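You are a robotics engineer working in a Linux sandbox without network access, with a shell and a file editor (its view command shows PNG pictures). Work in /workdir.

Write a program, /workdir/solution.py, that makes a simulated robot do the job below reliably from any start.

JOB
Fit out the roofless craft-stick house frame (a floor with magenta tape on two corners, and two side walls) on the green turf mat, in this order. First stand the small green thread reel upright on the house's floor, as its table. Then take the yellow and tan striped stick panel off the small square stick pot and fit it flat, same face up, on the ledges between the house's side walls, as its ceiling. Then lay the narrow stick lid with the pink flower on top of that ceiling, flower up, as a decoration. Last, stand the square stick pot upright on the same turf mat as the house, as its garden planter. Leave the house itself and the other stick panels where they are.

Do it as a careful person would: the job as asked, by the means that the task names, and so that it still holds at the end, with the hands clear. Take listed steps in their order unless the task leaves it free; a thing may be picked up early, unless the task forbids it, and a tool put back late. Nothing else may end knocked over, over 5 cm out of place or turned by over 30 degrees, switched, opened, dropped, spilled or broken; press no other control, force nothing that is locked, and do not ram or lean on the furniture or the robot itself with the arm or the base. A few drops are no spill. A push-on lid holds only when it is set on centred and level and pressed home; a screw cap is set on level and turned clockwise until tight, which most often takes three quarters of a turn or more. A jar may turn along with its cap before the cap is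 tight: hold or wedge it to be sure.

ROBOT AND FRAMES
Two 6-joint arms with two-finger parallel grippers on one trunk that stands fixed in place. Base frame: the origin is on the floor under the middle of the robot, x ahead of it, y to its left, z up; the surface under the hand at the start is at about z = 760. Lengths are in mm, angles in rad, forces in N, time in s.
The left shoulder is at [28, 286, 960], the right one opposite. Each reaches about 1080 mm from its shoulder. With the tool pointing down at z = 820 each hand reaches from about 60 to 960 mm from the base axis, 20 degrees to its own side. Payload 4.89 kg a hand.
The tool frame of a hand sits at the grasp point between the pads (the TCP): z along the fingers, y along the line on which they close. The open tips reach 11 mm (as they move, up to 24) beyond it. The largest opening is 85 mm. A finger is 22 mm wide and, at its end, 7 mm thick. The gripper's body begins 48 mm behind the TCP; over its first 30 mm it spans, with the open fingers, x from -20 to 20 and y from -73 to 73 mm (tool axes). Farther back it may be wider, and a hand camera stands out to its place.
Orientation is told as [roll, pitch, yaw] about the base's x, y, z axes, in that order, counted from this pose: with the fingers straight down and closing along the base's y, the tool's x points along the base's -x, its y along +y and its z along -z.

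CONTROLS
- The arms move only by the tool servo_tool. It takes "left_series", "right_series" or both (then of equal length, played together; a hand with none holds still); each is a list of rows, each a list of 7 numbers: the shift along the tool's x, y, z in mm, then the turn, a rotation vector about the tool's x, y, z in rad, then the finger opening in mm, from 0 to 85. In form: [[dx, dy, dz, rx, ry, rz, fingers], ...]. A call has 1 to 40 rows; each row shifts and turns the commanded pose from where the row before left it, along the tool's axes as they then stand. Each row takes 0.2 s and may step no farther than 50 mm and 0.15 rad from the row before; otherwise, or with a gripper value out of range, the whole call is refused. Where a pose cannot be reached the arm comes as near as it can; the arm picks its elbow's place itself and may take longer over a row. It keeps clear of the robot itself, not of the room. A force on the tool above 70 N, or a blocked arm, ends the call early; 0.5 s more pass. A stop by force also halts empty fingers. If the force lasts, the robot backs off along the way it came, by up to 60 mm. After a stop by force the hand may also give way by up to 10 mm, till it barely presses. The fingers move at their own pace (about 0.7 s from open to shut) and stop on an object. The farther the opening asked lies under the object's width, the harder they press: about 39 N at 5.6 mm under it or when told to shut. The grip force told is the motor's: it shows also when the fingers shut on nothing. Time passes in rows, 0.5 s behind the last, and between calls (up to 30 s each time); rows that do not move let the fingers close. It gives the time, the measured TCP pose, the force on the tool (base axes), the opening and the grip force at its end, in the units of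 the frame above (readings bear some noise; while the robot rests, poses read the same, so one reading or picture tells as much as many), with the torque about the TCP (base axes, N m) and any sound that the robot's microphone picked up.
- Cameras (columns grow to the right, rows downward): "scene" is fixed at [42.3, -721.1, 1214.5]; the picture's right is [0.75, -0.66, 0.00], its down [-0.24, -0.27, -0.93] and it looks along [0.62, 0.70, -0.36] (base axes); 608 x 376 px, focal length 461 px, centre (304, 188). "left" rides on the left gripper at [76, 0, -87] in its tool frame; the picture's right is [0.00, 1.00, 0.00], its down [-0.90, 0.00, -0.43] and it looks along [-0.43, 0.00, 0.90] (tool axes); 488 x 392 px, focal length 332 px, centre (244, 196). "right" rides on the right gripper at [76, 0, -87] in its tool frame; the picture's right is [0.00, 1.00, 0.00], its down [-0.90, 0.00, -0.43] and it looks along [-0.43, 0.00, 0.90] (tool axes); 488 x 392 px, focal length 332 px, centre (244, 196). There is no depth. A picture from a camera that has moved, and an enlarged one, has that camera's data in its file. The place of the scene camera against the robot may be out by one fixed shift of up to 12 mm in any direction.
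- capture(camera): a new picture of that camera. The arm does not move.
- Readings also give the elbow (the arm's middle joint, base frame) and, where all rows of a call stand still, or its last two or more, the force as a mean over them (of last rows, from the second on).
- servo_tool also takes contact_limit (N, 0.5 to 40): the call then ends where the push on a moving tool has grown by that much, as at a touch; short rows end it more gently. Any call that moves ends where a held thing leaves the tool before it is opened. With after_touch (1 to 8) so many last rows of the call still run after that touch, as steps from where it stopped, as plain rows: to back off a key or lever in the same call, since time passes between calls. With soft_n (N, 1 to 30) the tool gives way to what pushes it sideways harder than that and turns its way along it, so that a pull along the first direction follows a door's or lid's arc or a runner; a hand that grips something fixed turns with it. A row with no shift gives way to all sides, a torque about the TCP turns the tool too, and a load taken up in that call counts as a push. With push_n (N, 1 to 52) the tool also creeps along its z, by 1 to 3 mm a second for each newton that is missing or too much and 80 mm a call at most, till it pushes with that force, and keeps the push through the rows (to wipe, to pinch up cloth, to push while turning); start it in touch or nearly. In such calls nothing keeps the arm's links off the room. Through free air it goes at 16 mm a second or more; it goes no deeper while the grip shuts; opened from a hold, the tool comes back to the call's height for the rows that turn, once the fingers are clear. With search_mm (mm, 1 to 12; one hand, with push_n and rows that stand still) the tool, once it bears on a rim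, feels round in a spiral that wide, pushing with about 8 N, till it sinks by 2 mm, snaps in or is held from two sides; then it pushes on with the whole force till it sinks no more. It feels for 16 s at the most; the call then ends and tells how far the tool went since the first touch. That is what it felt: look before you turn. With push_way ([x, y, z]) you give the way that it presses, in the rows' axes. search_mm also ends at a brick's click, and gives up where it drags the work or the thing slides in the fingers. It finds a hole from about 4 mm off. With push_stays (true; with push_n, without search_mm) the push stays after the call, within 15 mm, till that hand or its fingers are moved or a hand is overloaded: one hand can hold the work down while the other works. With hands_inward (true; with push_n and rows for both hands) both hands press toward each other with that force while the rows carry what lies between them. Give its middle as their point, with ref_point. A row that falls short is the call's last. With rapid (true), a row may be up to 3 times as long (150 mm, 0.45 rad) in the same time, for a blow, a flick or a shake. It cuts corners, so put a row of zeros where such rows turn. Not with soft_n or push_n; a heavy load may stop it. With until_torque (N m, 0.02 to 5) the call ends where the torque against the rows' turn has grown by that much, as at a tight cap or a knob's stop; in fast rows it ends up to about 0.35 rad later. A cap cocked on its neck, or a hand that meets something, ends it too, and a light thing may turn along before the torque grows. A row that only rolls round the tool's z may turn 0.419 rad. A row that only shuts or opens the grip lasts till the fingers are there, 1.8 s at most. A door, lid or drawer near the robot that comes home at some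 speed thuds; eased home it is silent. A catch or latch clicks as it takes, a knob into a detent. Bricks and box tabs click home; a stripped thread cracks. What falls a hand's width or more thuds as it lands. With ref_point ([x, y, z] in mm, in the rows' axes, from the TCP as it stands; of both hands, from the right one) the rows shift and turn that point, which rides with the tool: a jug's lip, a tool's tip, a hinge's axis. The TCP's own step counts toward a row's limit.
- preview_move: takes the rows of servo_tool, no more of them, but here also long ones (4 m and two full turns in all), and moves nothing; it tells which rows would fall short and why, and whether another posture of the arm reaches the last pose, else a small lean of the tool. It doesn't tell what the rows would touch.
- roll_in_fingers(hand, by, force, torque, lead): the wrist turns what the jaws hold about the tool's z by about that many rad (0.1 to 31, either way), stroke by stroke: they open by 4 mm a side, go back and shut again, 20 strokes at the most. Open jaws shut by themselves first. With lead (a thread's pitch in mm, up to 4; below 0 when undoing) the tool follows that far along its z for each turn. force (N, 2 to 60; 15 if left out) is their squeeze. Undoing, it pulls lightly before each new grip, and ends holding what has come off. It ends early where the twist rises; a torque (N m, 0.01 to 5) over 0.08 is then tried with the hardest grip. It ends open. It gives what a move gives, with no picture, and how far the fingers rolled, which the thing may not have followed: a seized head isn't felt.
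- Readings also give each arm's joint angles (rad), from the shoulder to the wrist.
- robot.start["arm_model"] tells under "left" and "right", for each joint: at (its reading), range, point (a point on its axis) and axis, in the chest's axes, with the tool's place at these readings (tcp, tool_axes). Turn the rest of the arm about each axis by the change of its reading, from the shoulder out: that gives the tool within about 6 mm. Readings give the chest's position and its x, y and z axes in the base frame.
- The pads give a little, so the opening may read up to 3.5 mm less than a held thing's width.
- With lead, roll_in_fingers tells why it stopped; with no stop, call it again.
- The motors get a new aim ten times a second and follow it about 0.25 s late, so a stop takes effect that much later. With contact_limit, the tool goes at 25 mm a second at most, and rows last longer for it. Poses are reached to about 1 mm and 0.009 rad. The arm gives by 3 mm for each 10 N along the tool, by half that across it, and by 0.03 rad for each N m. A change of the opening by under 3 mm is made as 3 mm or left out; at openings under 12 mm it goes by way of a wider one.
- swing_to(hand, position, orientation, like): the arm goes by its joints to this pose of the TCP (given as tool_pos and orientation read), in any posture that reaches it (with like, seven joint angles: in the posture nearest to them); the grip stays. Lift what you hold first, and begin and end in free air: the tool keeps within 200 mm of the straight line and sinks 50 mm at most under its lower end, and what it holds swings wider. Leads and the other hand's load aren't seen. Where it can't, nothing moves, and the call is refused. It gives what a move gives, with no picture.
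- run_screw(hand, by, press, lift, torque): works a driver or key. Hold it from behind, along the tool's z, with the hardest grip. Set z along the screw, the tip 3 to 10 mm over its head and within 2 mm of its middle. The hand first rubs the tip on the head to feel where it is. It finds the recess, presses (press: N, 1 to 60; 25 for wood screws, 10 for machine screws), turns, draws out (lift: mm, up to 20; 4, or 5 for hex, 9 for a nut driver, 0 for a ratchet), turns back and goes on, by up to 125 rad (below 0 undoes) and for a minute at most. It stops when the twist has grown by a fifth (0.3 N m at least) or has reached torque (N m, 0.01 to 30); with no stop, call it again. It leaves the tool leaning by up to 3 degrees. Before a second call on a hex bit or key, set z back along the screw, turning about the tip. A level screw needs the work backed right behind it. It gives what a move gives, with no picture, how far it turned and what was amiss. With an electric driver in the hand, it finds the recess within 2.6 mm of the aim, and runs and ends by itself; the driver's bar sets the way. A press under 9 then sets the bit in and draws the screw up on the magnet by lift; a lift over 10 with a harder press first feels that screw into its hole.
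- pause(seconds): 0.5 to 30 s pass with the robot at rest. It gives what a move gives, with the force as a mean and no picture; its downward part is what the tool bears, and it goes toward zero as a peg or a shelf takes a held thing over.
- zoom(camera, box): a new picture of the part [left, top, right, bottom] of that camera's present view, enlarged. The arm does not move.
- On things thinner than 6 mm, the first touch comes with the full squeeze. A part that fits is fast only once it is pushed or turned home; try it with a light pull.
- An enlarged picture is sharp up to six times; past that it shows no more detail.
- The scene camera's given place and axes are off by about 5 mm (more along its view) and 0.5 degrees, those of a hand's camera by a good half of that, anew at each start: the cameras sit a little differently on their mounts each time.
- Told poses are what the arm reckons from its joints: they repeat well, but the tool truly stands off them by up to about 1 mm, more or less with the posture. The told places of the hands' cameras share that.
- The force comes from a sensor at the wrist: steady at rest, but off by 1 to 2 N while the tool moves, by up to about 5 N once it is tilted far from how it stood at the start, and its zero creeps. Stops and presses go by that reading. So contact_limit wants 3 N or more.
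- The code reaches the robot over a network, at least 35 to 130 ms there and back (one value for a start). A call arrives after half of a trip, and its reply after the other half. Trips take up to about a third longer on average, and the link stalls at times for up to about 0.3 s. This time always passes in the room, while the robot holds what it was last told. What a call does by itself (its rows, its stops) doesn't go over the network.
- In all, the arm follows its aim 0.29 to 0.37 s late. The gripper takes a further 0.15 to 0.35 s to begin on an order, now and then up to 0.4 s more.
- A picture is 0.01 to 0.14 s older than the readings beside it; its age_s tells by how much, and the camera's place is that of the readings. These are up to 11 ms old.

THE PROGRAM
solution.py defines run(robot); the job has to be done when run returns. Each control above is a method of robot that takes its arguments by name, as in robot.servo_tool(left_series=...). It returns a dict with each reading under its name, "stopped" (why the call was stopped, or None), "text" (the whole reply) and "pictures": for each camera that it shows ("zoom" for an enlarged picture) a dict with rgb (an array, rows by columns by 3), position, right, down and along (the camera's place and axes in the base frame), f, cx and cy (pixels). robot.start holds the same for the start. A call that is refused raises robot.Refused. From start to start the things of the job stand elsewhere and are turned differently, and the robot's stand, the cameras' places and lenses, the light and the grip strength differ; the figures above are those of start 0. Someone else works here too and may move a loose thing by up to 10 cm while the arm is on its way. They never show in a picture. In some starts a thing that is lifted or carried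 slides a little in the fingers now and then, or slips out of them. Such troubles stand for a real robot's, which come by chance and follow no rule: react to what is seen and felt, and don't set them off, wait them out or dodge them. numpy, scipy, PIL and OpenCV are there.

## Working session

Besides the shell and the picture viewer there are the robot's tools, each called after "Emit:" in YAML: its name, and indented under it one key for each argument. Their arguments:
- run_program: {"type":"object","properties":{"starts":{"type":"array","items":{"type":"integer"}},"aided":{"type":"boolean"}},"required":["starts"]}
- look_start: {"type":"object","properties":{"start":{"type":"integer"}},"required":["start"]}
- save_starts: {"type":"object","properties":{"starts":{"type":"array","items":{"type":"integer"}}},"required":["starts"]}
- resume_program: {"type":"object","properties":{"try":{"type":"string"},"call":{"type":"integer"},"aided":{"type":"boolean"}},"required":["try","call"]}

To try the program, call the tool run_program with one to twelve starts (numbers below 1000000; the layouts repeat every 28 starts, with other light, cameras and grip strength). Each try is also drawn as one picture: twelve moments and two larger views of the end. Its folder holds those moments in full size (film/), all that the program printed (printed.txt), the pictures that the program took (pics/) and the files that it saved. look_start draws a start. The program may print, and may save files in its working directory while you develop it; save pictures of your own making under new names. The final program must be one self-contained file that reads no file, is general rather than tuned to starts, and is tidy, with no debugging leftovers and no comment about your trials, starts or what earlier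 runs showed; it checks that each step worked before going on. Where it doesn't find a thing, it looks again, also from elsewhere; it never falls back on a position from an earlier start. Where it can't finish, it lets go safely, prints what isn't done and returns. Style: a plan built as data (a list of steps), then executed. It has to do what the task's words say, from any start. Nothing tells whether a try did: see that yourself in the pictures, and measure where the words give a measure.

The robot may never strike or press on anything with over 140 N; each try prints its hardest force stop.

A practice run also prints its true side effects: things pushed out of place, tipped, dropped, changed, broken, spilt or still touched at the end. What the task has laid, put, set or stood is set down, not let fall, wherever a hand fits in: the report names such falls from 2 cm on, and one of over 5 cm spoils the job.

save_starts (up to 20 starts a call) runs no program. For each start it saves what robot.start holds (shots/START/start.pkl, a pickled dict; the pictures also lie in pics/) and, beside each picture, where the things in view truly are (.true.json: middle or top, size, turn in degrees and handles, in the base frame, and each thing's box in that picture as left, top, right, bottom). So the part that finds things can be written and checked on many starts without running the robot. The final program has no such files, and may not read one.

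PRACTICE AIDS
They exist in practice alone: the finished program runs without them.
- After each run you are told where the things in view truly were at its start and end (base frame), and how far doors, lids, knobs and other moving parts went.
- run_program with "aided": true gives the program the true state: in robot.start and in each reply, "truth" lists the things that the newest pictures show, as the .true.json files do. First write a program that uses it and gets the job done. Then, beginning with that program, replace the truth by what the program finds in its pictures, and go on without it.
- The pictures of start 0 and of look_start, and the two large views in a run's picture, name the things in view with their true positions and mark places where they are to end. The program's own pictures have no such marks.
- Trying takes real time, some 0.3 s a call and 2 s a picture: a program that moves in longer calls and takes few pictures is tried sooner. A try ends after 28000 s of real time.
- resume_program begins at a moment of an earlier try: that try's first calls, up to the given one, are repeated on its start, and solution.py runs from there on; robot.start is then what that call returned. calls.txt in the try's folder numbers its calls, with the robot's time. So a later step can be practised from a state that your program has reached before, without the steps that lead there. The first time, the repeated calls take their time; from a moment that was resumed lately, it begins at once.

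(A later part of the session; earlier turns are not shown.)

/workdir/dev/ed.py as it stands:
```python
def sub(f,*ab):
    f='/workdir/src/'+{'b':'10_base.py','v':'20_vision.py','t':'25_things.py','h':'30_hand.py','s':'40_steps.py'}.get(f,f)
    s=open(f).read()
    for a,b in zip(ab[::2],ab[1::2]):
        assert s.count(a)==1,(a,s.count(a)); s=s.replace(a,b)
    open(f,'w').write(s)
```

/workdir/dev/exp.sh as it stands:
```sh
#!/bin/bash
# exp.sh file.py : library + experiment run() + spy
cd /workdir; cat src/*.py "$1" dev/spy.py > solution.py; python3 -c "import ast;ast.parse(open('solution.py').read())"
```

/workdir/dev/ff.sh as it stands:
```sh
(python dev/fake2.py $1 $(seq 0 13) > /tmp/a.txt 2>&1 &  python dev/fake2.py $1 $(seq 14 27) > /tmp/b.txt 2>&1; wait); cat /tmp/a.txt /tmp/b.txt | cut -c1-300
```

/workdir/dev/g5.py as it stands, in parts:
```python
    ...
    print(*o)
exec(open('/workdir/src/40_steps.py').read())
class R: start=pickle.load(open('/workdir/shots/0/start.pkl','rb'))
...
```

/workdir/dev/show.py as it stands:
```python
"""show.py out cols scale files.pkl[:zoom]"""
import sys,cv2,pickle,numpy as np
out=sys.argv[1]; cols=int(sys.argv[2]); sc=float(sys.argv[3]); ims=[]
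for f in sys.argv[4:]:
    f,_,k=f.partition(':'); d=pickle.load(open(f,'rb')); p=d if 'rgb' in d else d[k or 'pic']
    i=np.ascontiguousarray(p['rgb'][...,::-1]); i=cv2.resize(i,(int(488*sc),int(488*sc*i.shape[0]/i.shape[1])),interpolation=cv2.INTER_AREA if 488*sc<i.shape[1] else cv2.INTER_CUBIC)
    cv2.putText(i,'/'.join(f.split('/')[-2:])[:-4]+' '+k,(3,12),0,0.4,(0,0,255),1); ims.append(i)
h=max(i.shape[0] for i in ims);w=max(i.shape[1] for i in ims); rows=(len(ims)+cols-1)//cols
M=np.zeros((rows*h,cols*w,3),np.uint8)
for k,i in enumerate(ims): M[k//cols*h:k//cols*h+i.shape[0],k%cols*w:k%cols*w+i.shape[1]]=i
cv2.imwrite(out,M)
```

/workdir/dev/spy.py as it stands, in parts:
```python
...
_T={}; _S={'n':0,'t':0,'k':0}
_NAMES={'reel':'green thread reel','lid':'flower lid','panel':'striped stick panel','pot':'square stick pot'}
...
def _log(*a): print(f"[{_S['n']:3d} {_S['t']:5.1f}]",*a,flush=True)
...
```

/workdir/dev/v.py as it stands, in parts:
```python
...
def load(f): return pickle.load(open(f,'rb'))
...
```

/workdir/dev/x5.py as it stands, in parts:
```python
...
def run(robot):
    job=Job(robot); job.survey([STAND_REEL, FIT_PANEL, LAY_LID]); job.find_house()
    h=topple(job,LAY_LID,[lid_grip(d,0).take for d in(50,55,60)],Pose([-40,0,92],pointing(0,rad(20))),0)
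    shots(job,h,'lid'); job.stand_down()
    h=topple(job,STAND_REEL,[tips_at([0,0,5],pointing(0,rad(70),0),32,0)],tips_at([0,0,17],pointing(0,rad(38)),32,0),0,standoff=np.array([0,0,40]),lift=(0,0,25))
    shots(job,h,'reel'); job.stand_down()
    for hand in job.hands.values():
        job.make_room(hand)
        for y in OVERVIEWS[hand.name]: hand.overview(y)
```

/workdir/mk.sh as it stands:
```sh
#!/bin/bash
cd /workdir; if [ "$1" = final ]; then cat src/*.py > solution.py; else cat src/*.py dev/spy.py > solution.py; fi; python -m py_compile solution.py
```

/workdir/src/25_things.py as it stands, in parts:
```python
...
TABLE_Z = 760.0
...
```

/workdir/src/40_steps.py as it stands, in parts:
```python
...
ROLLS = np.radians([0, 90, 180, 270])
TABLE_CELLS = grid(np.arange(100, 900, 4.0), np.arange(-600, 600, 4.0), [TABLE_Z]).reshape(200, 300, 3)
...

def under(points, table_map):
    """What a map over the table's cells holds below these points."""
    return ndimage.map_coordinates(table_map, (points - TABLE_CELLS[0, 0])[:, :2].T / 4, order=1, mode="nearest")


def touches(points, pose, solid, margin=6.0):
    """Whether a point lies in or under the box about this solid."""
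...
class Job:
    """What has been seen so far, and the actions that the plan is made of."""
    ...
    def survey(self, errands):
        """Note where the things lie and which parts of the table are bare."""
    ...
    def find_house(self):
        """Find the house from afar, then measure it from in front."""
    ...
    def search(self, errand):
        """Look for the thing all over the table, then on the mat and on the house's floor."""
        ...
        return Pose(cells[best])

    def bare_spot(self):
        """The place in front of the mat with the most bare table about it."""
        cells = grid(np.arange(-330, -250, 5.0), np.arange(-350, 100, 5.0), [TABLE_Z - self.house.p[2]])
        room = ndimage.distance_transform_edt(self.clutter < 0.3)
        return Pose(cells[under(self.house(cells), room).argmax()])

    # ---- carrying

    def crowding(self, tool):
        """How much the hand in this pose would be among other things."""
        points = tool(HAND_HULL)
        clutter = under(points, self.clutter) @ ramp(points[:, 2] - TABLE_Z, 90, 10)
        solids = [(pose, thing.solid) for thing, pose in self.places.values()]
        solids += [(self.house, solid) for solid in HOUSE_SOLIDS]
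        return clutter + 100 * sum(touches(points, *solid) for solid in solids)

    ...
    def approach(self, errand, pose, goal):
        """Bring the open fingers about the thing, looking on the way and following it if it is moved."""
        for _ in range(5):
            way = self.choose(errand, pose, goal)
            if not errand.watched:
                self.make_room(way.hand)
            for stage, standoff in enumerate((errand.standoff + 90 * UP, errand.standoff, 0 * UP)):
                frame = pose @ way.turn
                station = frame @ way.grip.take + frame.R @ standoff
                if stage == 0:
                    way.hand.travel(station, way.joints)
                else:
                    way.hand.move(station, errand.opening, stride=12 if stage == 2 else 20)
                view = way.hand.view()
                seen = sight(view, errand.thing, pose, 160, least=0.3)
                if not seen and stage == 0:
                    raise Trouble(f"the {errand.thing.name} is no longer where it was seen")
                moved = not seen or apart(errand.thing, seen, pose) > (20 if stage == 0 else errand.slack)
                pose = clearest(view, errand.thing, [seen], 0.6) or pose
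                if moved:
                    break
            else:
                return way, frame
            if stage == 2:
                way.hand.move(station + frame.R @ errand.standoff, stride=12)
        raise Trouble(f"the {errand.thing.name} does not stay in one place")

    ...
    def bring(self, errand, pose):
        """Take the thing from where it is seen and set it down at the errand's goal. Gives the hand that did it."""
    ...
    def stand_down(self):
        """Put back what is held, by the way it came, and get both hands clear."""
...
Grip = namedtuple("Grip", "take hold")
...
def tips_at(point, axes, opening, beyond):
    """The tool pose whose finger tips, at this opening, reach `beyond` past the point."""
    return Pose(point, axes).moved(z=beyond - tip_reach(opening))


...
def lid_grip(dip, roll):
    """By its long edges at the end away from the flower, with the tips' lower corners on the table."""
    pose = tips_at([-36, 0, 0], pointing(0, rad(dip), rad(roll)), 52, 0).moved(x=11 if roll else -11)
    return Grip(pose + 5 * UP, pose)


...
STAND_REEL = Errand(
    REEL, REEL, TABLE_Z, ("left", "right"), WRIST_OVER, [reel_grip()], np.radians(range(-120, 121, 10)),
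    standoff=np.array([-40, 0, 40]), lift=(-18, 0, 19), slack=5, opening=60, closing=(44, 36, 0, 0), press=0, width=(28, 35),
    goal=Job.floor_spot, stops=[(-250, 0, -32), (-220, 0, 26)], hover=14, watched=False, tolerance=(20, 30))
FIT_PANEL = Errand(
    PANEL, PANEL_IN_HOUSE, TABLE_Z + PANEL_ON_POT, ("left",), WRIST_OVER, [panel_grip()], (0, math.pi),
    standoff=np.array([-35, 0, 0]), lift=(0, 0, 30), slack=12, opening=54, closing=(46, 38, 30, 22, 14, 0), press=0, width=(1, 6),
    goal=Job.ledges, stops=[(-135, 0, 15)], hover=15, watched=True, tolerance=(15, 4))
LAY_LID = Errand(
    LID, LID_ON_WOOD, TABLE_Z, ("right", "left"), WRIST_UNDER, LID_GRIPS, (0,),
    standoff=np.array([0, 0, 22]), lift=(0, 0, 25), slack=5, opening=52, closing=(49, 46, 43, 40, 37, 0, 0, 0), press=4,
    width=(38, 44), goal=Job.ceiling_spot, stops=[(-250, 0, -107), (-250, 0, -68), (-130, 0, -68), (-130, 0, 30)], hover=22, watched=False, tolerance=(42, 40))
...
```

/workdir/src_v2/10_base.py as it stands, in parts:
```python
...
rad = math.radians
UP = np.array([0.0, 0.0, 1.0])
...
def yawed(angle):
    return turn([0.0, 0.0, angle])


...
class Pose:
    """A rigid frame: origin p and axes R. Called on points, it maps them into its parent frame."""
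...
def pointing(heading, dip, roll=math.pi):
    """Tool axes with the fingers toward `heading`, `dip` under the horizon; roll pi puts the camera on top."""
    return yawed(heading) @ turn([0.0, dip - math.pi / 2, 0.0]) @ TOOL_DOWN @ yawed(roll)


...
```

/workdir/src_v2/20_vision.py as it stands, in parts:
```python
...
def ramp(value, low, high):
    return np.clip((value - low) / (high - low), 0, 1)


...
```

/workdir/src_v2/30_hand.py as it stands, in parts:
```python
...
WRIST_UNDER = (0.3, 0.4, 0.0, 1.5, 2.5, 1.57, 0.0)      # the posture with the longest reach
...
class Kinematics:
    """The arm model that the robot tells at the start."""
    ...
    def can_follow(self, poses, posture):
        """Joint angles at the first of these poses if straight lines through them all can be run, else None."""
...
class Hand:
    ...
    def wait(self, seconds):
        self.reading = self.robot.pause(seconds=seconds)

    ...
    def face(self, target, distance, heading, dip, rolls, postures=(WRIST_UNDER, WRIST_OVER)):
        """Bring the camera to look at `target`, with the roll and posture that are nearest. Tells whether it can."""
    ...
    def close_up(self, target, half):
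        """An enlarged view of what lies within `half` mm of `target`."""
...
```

```bash
cd /workdir && sed -n 12,24p runs/026_start7/log.txt | cut -c1-150; python dev/show.py view/a.png 3 0.9 runs/026_start7/v0[789].pkl
```

```text
[ 19  31.1] v07 lid [0.72, 0.72] [ 604.4 -239.2  760. ] 22 err [-9.1 -2.9  0. ] 0.2 tilt 0
[ 19  31.1] v07 lid [0.72] [ 604.4 -239.2  760. ] 22 err [-9.1 -2.9  0. ] 0.2 tilt 0
[ 21  33.1] v08 lid [0.69, None] [ 612.2 -236.5  760. ] 22 err [-1.4 -0.2  0. ] 0.2 tilt 0
[ 21  33.1] v08 lid [0.69] [ 612.2 -236.5  760. ] 22 err [-1.4 -0.2  0. ] 0.2 tilt 0
[ 21  33.1] choose right 22 [0] crowd 2.1 goal [564.4  26.2 760. ] house err [-0.4 -0.7 -0.1] 0.0 tilt None
[ 25  37.0] v09 lid [0.71, 0.71] [ 604.4 -239.3  760. ] 22 err [-9.2 -3.   0. ] 0.3 tilt 0
[ 25  37.0] v09 lid [0.71] [ 604.4 -239.3  760. ] 22 err [-9.2 -3.   0. ] 0.3 tilt 0
[ 27  39.0] v10 lid [0.69, None] [ 612.2 -236.7  760. ] 22 err [-1.4 -0.4  0. ] 0.1 tilt 0
[ 27  39.0] v10 lid [0.69] [ 612.2 -236.7  760. ] 22 err [-1.4 -0.4  0. ] 0.1 tilt 0
[ 27  39.0] choose right 22 [0] crowd 2.1 goal [564.4  26.2 760. ] house err [-0.4 -0.7 -0.1] 0.0 tilt None
[ 31  42.8] v11 lid [0.71, 0.71] [ 604.1 -239.3  760. ] 22 err [-9.4 -3.   0. ] 0.2 tilt 0
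[ 31  42.8] v11 lid [0.71] [ 604.1 -239.3  760. ] 22 err [-9.4 -3.   0. ] 0.2 tilt 0
[ 33  44.8] v12 lid [0.69, None] [ 612.3 -236.6  760. ] 22 err [-1.2 -0.4  0. ] 0.1 tilt 0
```

View /workdir/view/a.png

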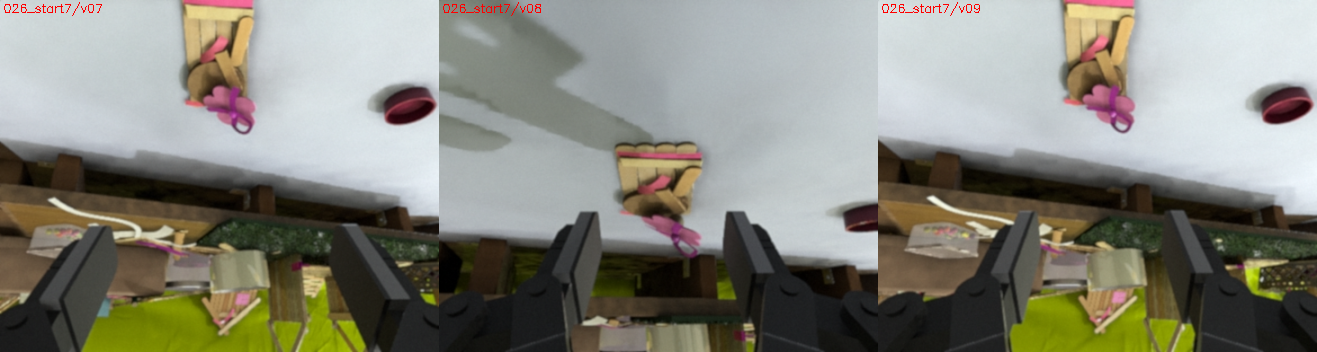

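```bash
cd /workdir && python - <<'E'
exec(open('/workdir/dev/ed.py').read())
sub('s','> (20 if stage == 0 else errand.slack)','> (20, 2 * errand.slack, errand.slack)[stage]','np.arange(-330, -250, 5.0)','np.arange(-300, -260, 5.0)')
sub('../dev/x5.py','for d in(50,55,60)],Pose([-40,0,92],pointing(0,rad(20)))','for d in(65,70,75)],Pose([0,0,92],pointing(0,rad(18)))')
E
dev/exp.sh dev/x5.py
```

```text
(no output)
```

Emit:
run_program:
  starts: [7,13]
  aided: true

```text
start 7: the program ran to its end; ended at 101 s after 60 calls; force stops 0; side effects: box lid was dropped, not set down; flower lid was let fall 7 cm into its place; picture: runs/027_start7/film.png
truly, at the start (base frame, mm): green thread reel middle [412.0, -101.0, 770.0], turned -96.0 degrees; house frame floor top [895.0, 38.0, 857.0], turned -86.0 degrees; striped stick panel middle [602.0, 180.0, 807.0], turned -90.0 degrees; house frame ledges top [895.0, 38.0, 928.0], turned -86.0 degrees; flower lid middle [615.0, -239.0, 773.0], turned 28.0 degrees; top of the striped panel top [602.0, 180.0, 809.0], turned -90.0 degrees; square stick pot middle [601.0, 180.0, 783.0], turned -90.0 degrees; green turf mat middle [878.0, 13.0, 833.0], turned -90.0 degrees; roof panel middle [972.0, -191.0, 895.0], turned -109.0 degrees; maroon bottle cap middle [600.0, -80.0, 766.0], turned -90.0 degrees; white tape liner middle [785.0, -293.0, 832.0], its own corners [[791.0, -269.0, 831.0], [749.0, -342.0, 829.0], [768.0, -327.0, 831.0], [827.0, -255.0, 837.0]], 100% lying open; white tape liner middle [821.0, -259.0, 834.0], its own corners [[791.0, -222.0, 834.0], [841.0, -301.0, 830.0], [851.0, -296.0, 833.0], [815.0, -234.0, 839.0]], 100% lying open; pen stand with a star middle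 [759.0, 342.0, 802.0], turned -114.0 degrees; white tape liner middle [837.0, -218.0, 838.0], its own corners [[837.0, -184.0, 837.0], [820.0, -246.0, 836.0], [842.0, -229.0, 838.0], [843.0, -182.0, 838.0]], 100% lying open; white tape liner middle [838.0, -294.0, 831.0], its own corners [[834.0, -286.0, 831.0], [816.0, -312.0, 831.0], [865.0, -292.0, 832.0], [866.0, -282.0, 830.0]], 100% lying open; craft stick middle [845.0, -241.0, 831.0], turned -40.0 degrees
truly, at the end (base frame, mm): green thread reel middle [413.0, -100.0, 770.0], turned -96.0 degrees; house frame floor top [895.0, 38.0, 857.0], turned -86.0 degrees; striped stick panel middle [602.0, 180.0, 807.0], turned -91.0 degrees; house frame ledges top [895.0, 38.0, 928.0], turned -86.0 degrees; flower lid middle [709.0, 80.0, 773.0], turned -137.0 degrees; top of the striped panel top [602.0, 180.0, 809.0], turned -91.0 degrees; square stick pot middle [601.0, 180.0, 783.0], turned -90.0 degrees; green turf mat middle [878.0, 13.0, 833.0], turned -90.0 degrees; roof panel middle [972.0, -191.0, 895.0], turned -109.0 degrees; wood chip middle [760.0, -20.0, 838.0], turned -115.0 degrees; stick house frame middle [895.0, 38.0, 915.0], turned -86.0 degrees; skewer panel middle [897.0, 157.0, 840.0], turned -83.0 degrees; wood chip middle [850.0, -60.0, 838.0], turned -15.0 degrees; craft stick middle [885.0, -88.0, 838.0], turned -131.0 degrees; wide tape roll middle [885.0, -103.0, 865.0], turned -90.0 degrees; craft stick middle [860.0, -114.0, 841.0], turned -132.0 degrees
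truly, parts that move: bead box lid turns from 0 (shut) to 150 (open) degrees: -0 at the start, -0 to -0 on the way, -0 at the end
EXC Trouble('the right arm has no straight way to its next pose')

start 13: the program ran to its end; ended at 43 s after 24 calls; force stops 0; side effects: none; picture: runs/027_start13/film.png
truly, at the start (base frame, mm): green thread reel middle [451.0, 147.0, 770.0], turned 82.0 degrees; house frame floor top [895.0, 38.0, 857.0], turned -86.0 degrees; striped stick panel middle [602.0, 180.0, 807.0], turned -90.0 degrees; house frame ledges top [895.0, 38.0, 928.0], turned -86.0 degrees; flower lid middle [498.0, -361.0, 773.0], turned 44.0 degrees; top of the striped panel top [602.0, 180.0, 809.0], turned -90.0 degrees; square stick pot middle [601.0, 180.0, 783.0], turned -90.0 degrees; green turf mat middle [878.0, 13.0, 833.0], turned -90.0 degrees; roof panel middle [972.0, -191.0, 895.0], turned -109.0 degrees; maroon bottle cap middle [600.0, -80.0, 766.0], turned -90.0 degrees; white tape liner middle [785.0, -293.0, 832.0], its own corners [[791.0, -269.0, 831.0], [749.0, -342.0, 829.0], [768.0, -327.0, 831.0], [827.0, -255.0, 837.0]], 100% lying open; pen stand with a star middle [759.0, 342.0, 802.0], turned -114.0 degrees; wood chip middle [760.0, -20.0, 838.0], turned -115.0 degrees; braided stick pot middle [854.0, 393.0, 887.0], turned -90.0 degrees; white tape liner middle [821.0, -259.0, 834.0], its own corners [[791.0, -222.0, 834.0], [841.0, -301.0, 830.0], [851.0, -296.0, 833.0], [815.0, -234.0, 839.0]], 100% lying open; white tape liner middle [837.0, -218.0, 838.0], its own corners [[837.0, -184.0, 837.0], [820.0, -246.0, 836.0], [842.0, -229.0, 838.0], [843.0, -182.0, 838.0]], 100% lying open
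truly, at the end (base frame, mm): green thread reel middle [451.0, 147.0, 770.0], turned 82.0 degrees; house frame floor top [895.0, 38.0, 857.0], turned -86.0 degrees; striped stick panel middle [602.0, 180.0, 807.0], turned -90.0 degrees; house frame ledges top [895.0, 38.0, 928.0], turned -86.0 degrees; flower lid middle [498.0, -361.0, 773.0], turned 44.0 degrees; top of the striped panel top [602.0, 180.0, 809.0], turned -90.0 degrees; square stick pot middle [601.0, 180.0, 783.0], turned -90.0 degrees; green turf mat middle [878.0, 13.0, 833.0], turned -90.0 degrees; roof panel middle [972.0, -191.0, 895.0], turned -109.0 degrees; maroon bottle cap middle [600.0, -80.0, 766.0], turned -90.0 degrees; wood chip middle [760.0, -20.0, 838.0], turned -115.0 degrees; white tape liner middle [785.0, -293.0, 832.0], its own corners [[791.0, -269.0, 831.0], [749.0, -342.0, 829.0], [768.0, -327.0, 831.0], [827.0, -255.0, 837.0]], 100% lying open; white tape liner middle [837.0, -218.0, 838.0], its own corners [[837.0, -184.0, 837.0], [820.0, -246.0, 836.0], [842.0, -229.0, 838.0], [843.0, -182.0, 838.0]], 100% lying open; white tape liner middle [821.0, -259.0, 834.0], its own corners [[791.0, -222.0, 834.0], [841.0, -301.0, 830.0], [851.0, -296.0, 833.0], [815.0, -234.0, 839.0]], 100% lying open; craft stick middle [852.0, -191.0, 838.0], turned -81.0 degrees; craft stick middle [855.0, -202.0, 840.0], turned -168.0 degrees
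truly, parts that move: bead box lid turns from 0 (shut) to 150 (open) degrees: -0 at the start, -0 to -0 on the way, -0 at the end
EXC AttributeError("'NoneType' object has no attribute 'wait'")
```

```bash
cd /workdir && grep -vE "\] v[0-9]+ " runs/027_start7/log.txt | sed -n 5,40p | cut -c1-230; grep -E " T |choose" runs/027_start13/log.txt | cut -c1-200
```

```text
[ 13  19.5] swing left [ 500.  540. 1080.]
[ 15  23.2] choose right 21 [0] crowd 2.4 goal [599.3  27.9 760. ] house err [-0.5 -0.7  0.3] 0.2 tilt None
[ 21  33.0] choose right 23 [0] crowd 0.8 goal [599.3  27.9 760. ] house err [-0.5 -0.7  0.3] 0.2 tilt None
[ 30  42.8] lower True [ 490.2 -234.9  782.8] [0.3, 0.1, 1.1]
[ 31  44.5] STOP servo_tool stopped in row 4 (right hand): the held thing left the tool; the commanded pose is now the measured one [489.9, -234.4, 784.8] [0.1, 0.0, 0.9] 40.7 []
[ 31  44.5] grasp 40.7 [ 489.9 -234.4  784.8]
[ 32  46.1] carry lid [ 489.7 -234.3  809.8] w 40.7 g 25.6 in tool [-28.2  -3.6  26.1] tilt 0
[ 33  50.5] carry lid [ 488.9 -234.3  951.7] w 40.7 g 26.1 in tool [-28.1  -3.5  26. ] tilt 0
[ 34  58.3] carry lid [597.8  27.7 952.8] w 40.7 g 25.5 in tool [-27.1  -3.1  26. ] tilt 97
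[ 35  60.3] carry lid [598.3  27.9 867.3] w 40.7 g 25.3 in tool [-27.5  -2.8  26.6] tilt 97
[ 36  62.9] STOP servo_tool stopped in row 7 (right hand): the arm was blocked (forearm on something outside); the commanded pose is now the measured one [599.0, 28.4, 881.7] [-0.2, -0.9, 0.5] 40.7 []
[ 36  62.9] lower True [599.   28.4 881.7] [-0.2, -0.9, 0.5]
[ 40  69.2] wait ('reel', [413.0, -100.0, 770.0], -96.0, 0) ('lid', [709.0, 80.0, 773.0], -137.0, 0) ('panel', [602.0, 180.0, 807.0], -90.0, 2) ('pot', [601.0, 180.0, 783.0], -90.0, 0)
[ 44  73.7] 0 90 {'name': 'flower lid', 'centre': [709.0, 80.0, 773.0], 'size': [104.0, 54.0, 26.0], 'yaw': -137.0, 'tilt': 0, 'foot_top_z': [760.0, 786.0]}
[ 48  78.9] 0 50 {'name': 'flower lid', 'centre': [709.0, 80.0, 773.0], 'size': [104.0, 54.0, 26.0], 'yaw': -137.0, 'tilt': 0, 'foot_top_z': [760.0, 786.0]}
[ 52  84.7] 70 45 {'name': 'flower lid', 'centre': [709.0, 80.0, 773.0], 'size': [104.0, 54.0, 26.0], 'yaw': -137.0, 'tilt': 0, 'foot_top_z': [760.0, 786.0]}
[ 57  94.1] -60 45 {'name': 'flower lid', 'centre': [709.0, 80.0, 773.0], 'size': [104.0, 54.0, 26.0], 'yaw': -137.0, 'tilt': 0, 'foot_top_z': [760.0, 786.0]}
[ 60 100.9] swing right [725.4  99.5 960. ]
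Traceback (most recent call last):
  File "solution.py", line 1120, in run
    try: _run0(_Spy(robot))
         ~~~~~^^^^^^^^^^^^^
  File "solution.py", line 1042, in run
    shots(job,h,'lid'); job.stand_down()
    ~~~~~^^^^^^^^^^^^^
  File "solution.py", line 1038, in shots
    if h.face(c,200,rad(hd),rad(dip),ROLLS): h.close_up(c,60); _log(hd,dip,_T[_NAMES[name]])
       ~~~~~~^^^^^^^^^^^^^^^^^^^^^^^^^^^^^^
  File "solution.py", line 600, in face
    self.travel(*min(ways, key=lambda way: abs(way[1] - self.joints).sum()))
    ~~~~~~~~~~~^^^^^^^^^^^^^^^^^^^^^^^^^^^^^^^^^^^^^^^^^^^^^^^^^^^^^^^^^^^^^
  File "solution.py", line 578, in travel
    self.cross(goal + UP * (SAFE_Z - goal.p[2]), joints)
    ~~~~~~~~~~^^^^^^^^^^^^^^^^^^^^^^^^^^^^^^^^^^^^^^^^^^
  File "solution.py", line 568, in cross
    self.move(goal)
[ 15  23.2] T no arm can take the lid where it lies and bring it to its place
[ 18  30.0] T no arm can take the lid where it lies and bring it to its place
[ 21  35.9] T no arm can take the lid where it lies and bring it to its place
```

```bash
cd /workdir && cat > dev/r1.py <<'E'
import glob,pickle,sys
for f in sorted(glob.glob('/workdir/src/*.py')): exec(open(f).read())
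S=pickle.load(open('/workdir/shots/0/start.pkl','rb')); K={h:Kinematics(S,h) for h in('left','right')}
spots=[(400,-250),(550,-330),(600,-50),(450,0),(680,0)]
for (px,py) in((560,0),(560,-250),(660,0),(660,-250)):
  for dt,dp,zp in((50,30,852),(80,45,785)):
      row=''
      for x,y in spots:
        for hd in range(0,360,30):
            take=Pose([x,y,785],pointing(rad(hd),rad(dt),0)); put=Pose([px,py,zp],pointing(0,rad(dp)))
            top=zp+int(sys.argv[1])
            r=[take+UP*175,take,take+UP*(top-785),put+UP*(top-zp),put]
            row+='.lrb'[sum((1+i) for i,h in enumerate(K) if K[h].can_follow(r,WRIST_UNDER) is not None)]
        row+=' '
      print(px,py,dp,dt,row,flush=True)
E
python dev/r1.py 100
```

```text
560 0 30 50 lllrrrlbbbbl brrrrr.rbbbb bbbbrrblbbbb bbbbbrblbbbb bbbbrr.llbbb 
560 0 45 80 bbbbrblbbbbb brrrrr.rrbbb bbbbbrblbbbb bbbbbrblbbbb bbbbbrblbbbb 
560 -250 30 50 l.....llllll ........ll.. lll...llllll lllll.llllll lll....lllll 
560 -250 45 80 ll...lllllll .........l.. llll..llllll lllll.llllll llll..llllll 
660 0 30 50 lllrrrlbbbbb brrrrr.rbbbb bbbbrrblbbbb bbbbbrblbbbb bbbbrr.llbbb 
660 0 45 80 bbbbrblbbbbb brrrrr.rrbbb bbbbbrblbbbb bbbbbrblbbbb bbbbbrblbbbb 
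660 -250 30 50 ......llllll ............ l.....llllll lll...llllll l......lllll 
660 -250 45 80 .....lllllll ............ ll....llllll llll..llllll l.....llllll 
```

```bash
cd /workdir && cat > dev/r1.py <<'E'
import glob,pickle,sys
for f in sorted(glob.glob('/workdir/src/*.py')): exec(open(f).read())
S=pickle.load(open('/workdir/shots/0/start.pkl','rb')); K={h:Kinematics(S,h) for h in('left','right')}
spots=[(400,-250),(550,-330),(600,-50),(450,0),(680,0)]
dt,dp,zp=map(int,sys.argv[1:4])
for (px,py) in((560,100),(560,-50),(560,-250),(660,-50),(660,-250)):
      row=''
      for x,y in spots:
        for hd in range(0,360,30):
            ok=0
            for i,h in enumerate(K):
              for ph in (-40,40):
                take=Pose([x,y,785],pointing(rad(hd),rad(dt),0)); put=Pose([px,py,zp],pointing(rad(ph),rad(dp)))
                top=zp+80
                r=[take+UP*175,take,take+UP*(top-785),put+UP*(top-zp),put]
                if K[h].can_follow(r,WRIST_UNDER) is not None: ok|=1+i; break
            row+='.lrb'[ok]
        row+=' '
      print(px,py,dp,dt,row,flush=True)
E
(python dev/r1.py 50 30 852 > /tmp/a.txt & python dev/r1.py 80 45 785 > /tmp/b.txt; wait); cat /tmp/a.txt /tmp/b.txt
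```

```text
560 100 30 50 lllrrrlbbbbb brrrrr.rbbbb bbbbrrblbbbb bbbbbrblbbbb bbbbrr.llbbb 
560 -50 30 50 lllrrrlbbbbb brrrrr.rbbbb bbbbrrblbbbb bbbbbrblbbbb bbbbrr.llbbb 
560 -250 30 50 ...rrrlbbbrr rrrrrr.rbrrr rrrrrrblbbbb brrrrrblbbbb rrrrrr.llbbb 
660 -50 30 50 lllrrrlbbbbb brrrrr.rbbbb bbbbrrblbbbb bbbbbrblbbbb bbbbrr.llbbb 
660 -250 30 50 ...rrr.rrrrr rrrrrr.rrrrr rrrrrrr.rrrr rrrrrrr.rrrr rrrrrr...rrr 
560 100 45 80 bbbbrblbbbbb brrrrr.rrbbb bbbbbrblbbbb bbbbbrblbbbb bbbbbrblbbbb 
560 -50 45 80 bbbbrblbbbbb brrrrr.rrbbb bbbbbrblbbbb bbbbbrblbbbb bbbbbrblbbbb 
560 -250 45 80 rrrrrblbbbbb rrrrrr.rrrrr brrrrrblbbbb bbbrrrblbbbb brrrrrblbbbb 
660 -50 45 80 bbbbrblbbbbb brrrrr.rrbbb bbbbbrblbbbb bbbbbrblbbbb bbbbbrblbbbb 
660 -250 45 80 rrrrrr.rrrrr rrrrrr.rrrrr rrrrrrr.rrrr rrrrrrr.rrrr rrrrrrr.rrrr 
```

```bash
cd /workdir && python - <<'E'
exec(open('/workdir/dev/ed.py').read())
sub('s','np.arange(-350, 100, 5.0)','np.arange(-80, 60, 5.0)')
E
cat > dev/x5.py <<'E'

def topple(job,e,take,hold,**k):
    x=e._replace(grips=[Grip(t,Pose(R=yawed(rad(a)))@hold) for t in take for a in(-40,40)],goal=Job.bare_spot,stops=[(0,0,80)],hover=15,posture=WRIST_UNDER,**k)
    p=job.places.pop(e.thing.name)[1] if e.thing.name in job.places else job.search(e)
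    for _ in range(3):
        try:
            h=job.bring(x,p); job.goals.pop(e.thing.name); return h
        except Trouble as t: _log('T',t); job.stand_down(); p=job.search(e)
def shots(job,h,name):
    h.wait(1); c=np.array(_T[_NAMES[name]]['centre']); c[2]=770
    for hd,dip in((0,90),(0,50),(70,45),(-60,45),(-130,55),(180,60)):
        with suppress(Trouble):
            if h.face(c,200,rad(hd),rad(dip),ROLLS,[WRIST_UNDER]): h.close_up(c,60); _log(hd,dip,_T[_NAMES[name]])
def run(robot):
    job=Job(robot); job.survey([STAND_REEL, FIT_PANEL, LAY_LID]); job.find_house()
    h=topple(job,LAY_LID,[lid_grip(d,0).take for d in(50,55)],Pose([0,0,92],pointing(0,rad(30))))
    shots(job,h,'lid'); job.stand_down(); job.survey([])
    h=topple(job,STAND_REEL,[tips_at([0,0,5],pointing(0,rad(70),0),32,0)],tips_at([0,0,17],pointing(0,rad(45)),32,0),standoff=np.array([0,0,40]),lift=(0,0,25))
    shots(job,h,'reel'); job.stand_down(); job.survey([])
E
dev/exp.sh dev/x5.py
```

```text
(no output)
```

Emit:
run_program:
  starts: [7,13]
  aided: true

```text
start 7: the program ran to its end; ended at 221 s after 133 calls; force stops 0; side effects: woven panel was pushed out of place; picture: runs/028_start7/film.png
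truly, at the start (base frame, mm): green thread reel middle [412.0, -101.0, 770.0], turned -96.0 degrees; house frame floor top [895.0, 38.0, 857.0], turned -86.0 degrees; striped stick panel middle [602.0, 180.0, 807.0], turned -90.0 degrees; house frame ledges top [895.0, 38.0, 928.0], turned -86.0 degrees; flower lid middle [615.0, -239.0, 773.0], turned 28.0 degrees; top of the striped panel top [602.0, 180.0, 809.0], turned -90.0 degrees; square stick pot middle [601.0, 180.0, 783.0], turned -90.0 degrees; green turf mat middle [878.0, 13.0, 833.0], turned -90.0 degrees; roof panel middle [972.0, -191.0, 895.0], turned -109.0 degrees; maroon bottle cap middle [600.0, -80.0, 766.0], turned -90.0 degrees; white tape liner middle [785.0, -293.0, 832.0], its own corners [[791.0, -269.0, 831.0], [749.0, -342.0, 829.0], [768.0, -327.0, 831.0], [827.0, -255.0, 837.0]], 100% lying open; white tape liner middle [821.0, -259.0, 834.0], its own corners [[791.0, -222.0, 834.0], [841.0, -301.0, 830.0], [851.0, -296.0, 833.0], [815.0, -234.0, 839.0]], 100% lying open; pen stand with a star middle [759.0, 342.0, 802.0], turned -114.0 degrees; white tape liner middle [837.0, -218.0, 838.0], its own corners [[837.0, -184.0, 837.0], [820.0, -246.0, 836.0], [842.0, -229.0, 838.0], [843.0, -182.0, 838.0]], 100% lying open; white tape liner middle [838.0, -294.0, 831.0], its own corners [[834.0, -286.0, 831.0], [816.0, -312.0, 831.0], [865.0, -292.0, 832.0], [866.0, -282.0, 830.0]], 100% lying open; craft stick middle [845.0, -241.0, 831.0], turned -40.0 degrees
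truly, at the end (base frame, mm): green thread reel middle [579.0, 75.0, 776.0], turned 53.0 degrees; house frame floor top [895.0, 38.0, 857.0], turned -86.0 degrees; striped stick panel middle [619.0, 179.0, 807.0], turned -92.0 degrees; house frame ledges top [895.0, 38.0, 928.0], turned -86.0 degrees; flower lid middle [617.0, 19.0, 808.0], turned -93.0 degrees; top of the striped panel top [620.0, 179.0, 809.0], turned -92.0 degrees; square stick pot middle [612.0, 180.0, 783.0], turned -91.0 degrees; green turf mat middle [878.0, 13.0, 833.0], turned -90.0 degrees; roof panel middle [972.0, -191.0, 895.0], turned -109.0 degrees; white tape liner middle [785.0, -293.0, 832.0], its own corners [[791.0, -269.0, 831.0], [749.0, -342.0, 829.0], [768.0, -327.0, 831.0], [827.0, -255.0, 837.0]], 100% lying open; maroon bottle cap middle [600.0, -80.0, 766.0], turned -90.0 degrees; white tape liner middle [821.0, -259.0, 834.0], its own corners [[791.0, -222.0, 834.0], [841.0, -301.0, 830.0], [851.0, -296.0, 833.0], [815.0, -234.0, 838.0]], 100% lying open; bead box lid middle [856.0, -331.0, 857.0], turned to -0.0 degrees (shut 0.0, open 150.0); white tape liner middle [838.0, -294.0, 831.0], its own corners [[834.0, -286.0, 831.0], [816.0, -312.0, 831.0], [865.0, -292.0, 832.0], [866.0, -282.0, 830.0]], 100% lying open; white tape liner middle [837.0, -217.0, 838.0], its own corners [[836.0, -183.0, 837.0], [820.0, -246.0, 835.0], [842.0, -229.0, 838.0], [842.0, -182.0, 837.0]], 100% lying open; clear bead box middle [856.0, -331.0, 842.0], turned -140.0 degrees
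truly, parts that move: bead box lid turns from 0 (shut) to 150 (open) degrees: -0 at the start, -0 to -0 on the way, -0 at the end

start 13: the program ran to its end; ended at 44 s after 24 calls; force stops 0; side effects: none; picture: runs/028_start13/film.png
truly, at the start (base frame, mm): green thread reel middle [451.0, 147.0, 770.0], turned 82.0 degrees; house frame floor top [895.0, 38.0, 857.0], turned -86.0 degrees; striped stick panel middle [602.0, 180.0, 807.0], turned -90.0 degrees; house frame ledges top [895.0, 38.0, 928.0], turned -86.0 degrees; flower lid middle [498.0, -361.0, 773.0], turned 44.0 degrees; top of the striped panel top [602.0, 180.0, 809.0], turned -90.0 degrees; square stick pot middle [601.0, 180.0, 783.0], turned -90.0 degrees; green turf mat middle [878.0, 13.0, 833.0], turned -90.0 degrees; roof panel middle [972.0, -191.0, 895.0], turned -109.0 degrees; maroon bottle cap middle [600.0, -80.0, 766.0], turned -90.0 degrees; white tape liner middle [785.0, -293.0, 832.0], its own corners [[791.0, -269.0, 831.0], [749.0, -342.0, 829.0], [768.0, -327.0, 831.0], [827.0, -255.0, 837.0]], 100% lying open; pen stand with a star middle [759.0, 342.0, 802.0], turned -114.0 degrees; wood chip middle [760.0, -20.0, 838.0], turned -115.0 degrees; braided stick pot middle [854.0, 393.0, 887.0], turned -90.0 degrees; white tape liner middle [821.0, -259.0, 834.0], its own corners [[791.0, -222.0, 834.0], [841.0, -301.0, 830.0], [851.0, -296.0, 833.0], [815.0, -234.0, 839.0]], 100% lying open; white tape liner middle [837.0, -218.0, 838.0], its own corners [[837.0, -184.0, 837.0], [820.0, -246.0, 836.0], [842.0, -229.0, 838.0], [843.0, -182.0, 838.0]], 100% lying open
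truly, at the end (base frame, mm): green thread reel middle [451.0, 147.0, 770.0], turned 82.0 degrees; house frame floor top [895.0, 38.0, 857.0], turned -86.0 degrees; striped stick panel middle [602.0, 180.0, 807.0], turned -90.0 degrees; house frame ledges top [895.0, 38.0, 928.0], turned -86.0 degrees; flower lid middle [498.0, -361.0, 773.0], turned 44.0 degrees; top of the striped panel top [602.0, 180.0, 809.0], turned -90.0 degrees; square stick pot middle [601.0, 180.0, 783.0], turned -90.0 degrees; green turf mat middle [878.0, 13.0, 833.0], turned -90.0 degrees; roof panel middle [972.0, -191.0, 895.0], turned -109.0 degrees; maroon bottle cap middle [600.0, -80.0, 766.0], turned -90.0 degrees; wood chip middle [760.0, -20.0, 838.0], turned -115.0 degrees; white tape liner middle [785.0, -293.0, 832.0], its own corners [[791.0, -269.0, 831.0], [749.0, -342.0, 829.0], [768.0, -327.0, 831.0], [827.0, -255.0, 837.0]], 100% lying open; white tape liner middle [837.0, -218.0, 838.0], its own corners [[837.0, -184.0, 837.0], [820.0, -246.0, 836.0], [842.0, -229.0, 838.0], [843.0, -182.0, 838.0]], 100% lying open; white tape liner middle [821.0, -259.0, 834.0], its own corners [[791.0, -222.0, 834.0], [841.0, -301.0, 830.0], [851.0, -296.0, 833.0], [815.0, -234.0, 839.0]], 100% lying open; craft stick middle [852.0, -191.0, 838.0], turned -81.0 degrees; craft stick middle [855.0, -202.0, 840.0], turned -168.0 degrees
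truly, parts that move: bead box lid turns from 0 (shut) to 150 (open) degrees: -0 at the start, -0 to -0 on the way, -0 at the end
EXC AttributeError("'NoneType' object has no attribute 'wait'")
```

```bash
cd /workdir && for n in 7 13; do grep -vE "\] v[0-9]+ |overview|swing" runs/028_start$n/log.txt | sed "s/'name'.*'centre'//; s/'size': [^]]*\]//" | cut -c1-200; done
```

```text
[ 15  23.4] choose right 21 [0] crowd 2.3 goal [594.2  28.4 760. ] house err [-0.5 -0.3  0.2] 0.1 tilt None
[ 21  33.3] choose right 22 [0] crowd 1.8 goal [594.2  28.4 760. ] house err [-0.5 -0.3  0.2] 0.1 tilt None
[ 25  37.1] choose right 27 [0] crowd 4.5 goal [594.2  28.4 760. ] house err [-0.5 -0.3  0.2] 0.1 tilt None
[ 34  46.1] lower True [ 569.8 -182.3  782.4] [0.2, -0.1, 1.4]
[ 35  49.5] grasp 40.7 [ 569.4 -182.5  784. ]
[ 36  51.1] carry lid [ 569.  -182.5  807.8] w 40.7 g 27.5 in tool [-26.7  -4.   36.6] tilt 0
[ 37  55.0] carry lid [ 569.5 -182.4  931.2] w 40.7 g 27.2 in tool [-27.1  -3.   36.1] tilt 0
[ 38  61.8] carry lid [595.5  28.5 931.6] w 40.7 g 27.1 in tool [-25.6  -3.4  36.9] tilt 100
[ 39  63.6] carry lid [594.8  29.2 867. ] w 40.7 g 27.5 in tool [-26.1  -3.5  36.7] tilt 100
[ 40  67.2] lower True [594.3  30.  849.1] [-0.2, -0.5, 2.1]
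[ 44  73.2] wait ('reel', [412.0, -101.0, 770.0], -96.0, 0) ('lid', [617.0, 19.0, 808.0], -93.0, 94) ('panel', [602.0, 180.0, 807.0], -90.0, 2) ('pot', [601.0, 180.0, 783.0], -90.0, 0)
[ 48  78.3] 0 90 {: [617.0, 19.0, 808.0], , 'yaw': -93.0, 'tilt': 94, 'foot_top_z': [753.0, 864.0]}
[ 51  84.5] STOP servo_tool stopped in row 4 (right hand): the arm was blocked (forearm on something outside); the commanded pose is now the measured one [532.0, 18.5, 835.3] [-0.3, -0.6, 0.6] 85.3 []
[ 55  90.1] 70 45 {: [617.0, 19.0, 808.0], , 'yaw': -93.0, 'tilt': 94, 'foot_top_z': [753.0, 864.0]}
[ 60  99.6] -60 45 {: [617.0, 19.0, 808.0], , 'yaw': -93.0, 'tilt': 94, 'foot_top_z': [753.0, 864.0]}
[ 64 105.5] -130 55 {: [617.0, 19.0, 808.0], , 'yaw': -93.0, 'tilt': 94, 'foot_top_z': [753.0, 864.0]}
[ 68 111.3] 180 60 {: [617.0, 19.0, 808.0], , 'yaw': -93.0, 'tilt': 94, 'foot_top_z': [753.0, 864.0]}
[ 80 132.4] choose left -40 [0] crowd 3.6 goal [591.   68.2 760. ] house err [-0.5 -0.3  0.2] 0.1 tilt None
[ 89 145.1] grasp 31.9 [406.6 -96.  786.7]
[ 90 146.7] carry reel [406.9 -95.7 812. ] w 31.9 g 29.5 in tool [-1.2  0.6 18.5] tilt 0
[ 91 149.0] carry reel [406.6 -95.3 873.1] w 31.9 g 28.5 in tool [-1.6  0.5 18.8] tilt 0
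[ 92 156.6] carry reel [577.5  77.6 873.2] w 31.9 g 29.0 in tool [-1.9 -0.2 18.2] tilt 65
[ 93 158.4] carry reel [577.5  77.5 808.3] w 31.9 g 29.0 in tool [-2.1 -0.2 18.2] tilt 65
[ 94 161.6] lower True [577.3  77.5 793. ] [1.2, -0.1, 4.2]
[ 98 168.5] wait ('reel', [579.0, 75.0, 776.0], 53.0, 90) ('lid', [617.0, 19.0, 808.0], -93.0, 94) ('panel', [603.0, 179.0, 807.0], -96.0, 3) ('pot', [600.0, 182.0, 783.0], -92.0, 0)
[102 174.0] 0 90 {: [579.0, 75.0, 776.0], , 'yaw': 53.0, 'tilt': 90, 'foot_top_z': [755.0, 798.0]}
[106 179.0] 0 50 {: [579.0, 75.0, 776.0], , 'yaw': 53.0, 'tilt': 90, 'foot_top_z': [755.0, 798.0]}
[110 184.6] 70 45 {: [579.0, 75.0, 776.0], , 'yaw': 53.0, 'tilt': 90, 'foot_top_z': [755.0, 798.0]}
[114 191.9] -60 45 {: [579.0, 75.0, 776.0], , 'yaw': 53.0, 'tilt': 90, 'foot_top_z': [755.0, 798.0]}
[118 197.9] -130 55 {: [579.0, 75.0, 776.0], , 'yaw': 53.0, 'tilt': 90, 'foot_top_z': [755.0, 798.0]}
[122 204.0] 180 60 {: [579.0, 75.0, 776.0], , 'yaw': 53.0, 'tilt': 90, 'foot_top_z': [755.0, 798.0]}
[ 15  22.9] T no arm can take the lid where it lies and bring it to its place
[ 18  29.6] T no arm can take the lid where it lies and bring it to its place
[ 21  36.2] T no arm can take the lid where it lies and bring it to its place
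Traceback (most recent call last):
  File "solution.py", line 1117, in run
    try: _run0(_Spy(robot))
         ~~~~~^^^^^^^^^^^^^
  File "solution.py", line 1042, in run
    shots(job,h,'lid'); job.stand_down(); job.survey([])
    ~~~~~^^^^^^^^^^^^^
  File "solution.py", line 1035, in shots
    h.wait(1); c=np.array(_T[_NAMES[name]]['centre']); c[2]=770
    ^^^^^^
AttributeError: 'NoneType' object has no attribute 'wait'
```

```bash
cd /workdir && cp src/40_steps.py dev/steps_with_bring.py && python - <<'E'
exec(open('/workdir/dev/ed.py').read())
s=open('src/40_steps.py').read()
a=s.index('    def bare_spot'); b=s.index('    # ---- carrying')
open('src/40_steps.py','w').write(s[:a]+s[b:])
sub('s','''def under(points, table_map):
    """What a map over the table's cells holds below these points."""
    return ndimage.map_coordinates(table_map, (points - TABLE_CELLS[0, 0])[:, :2].T / 4, order=1, mode="nearest")


''','','''        clutter = under(points, self.clutter) @ ramp(points[:, 2] - TABLE_Z, 90, 10)
''','''        cells = (points - TABLE_CELLS[0, 0])[:, :2].T / 4
        clutter = ndimage.map_coordinates(self.clutter, cells, order=1) @ ramp(points[:, 2] - TABLE_Z, 90, 10)
''')
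E
./mk.sh; bash dev/ff.sh 0 | grep -E "\||\[|swing|tight|Trace|Error"
```

```text
12 606 re:r30 pa:l0 li:r42/1 po:l7  | cap/reel 6 [ 650. -192.  783.]
```

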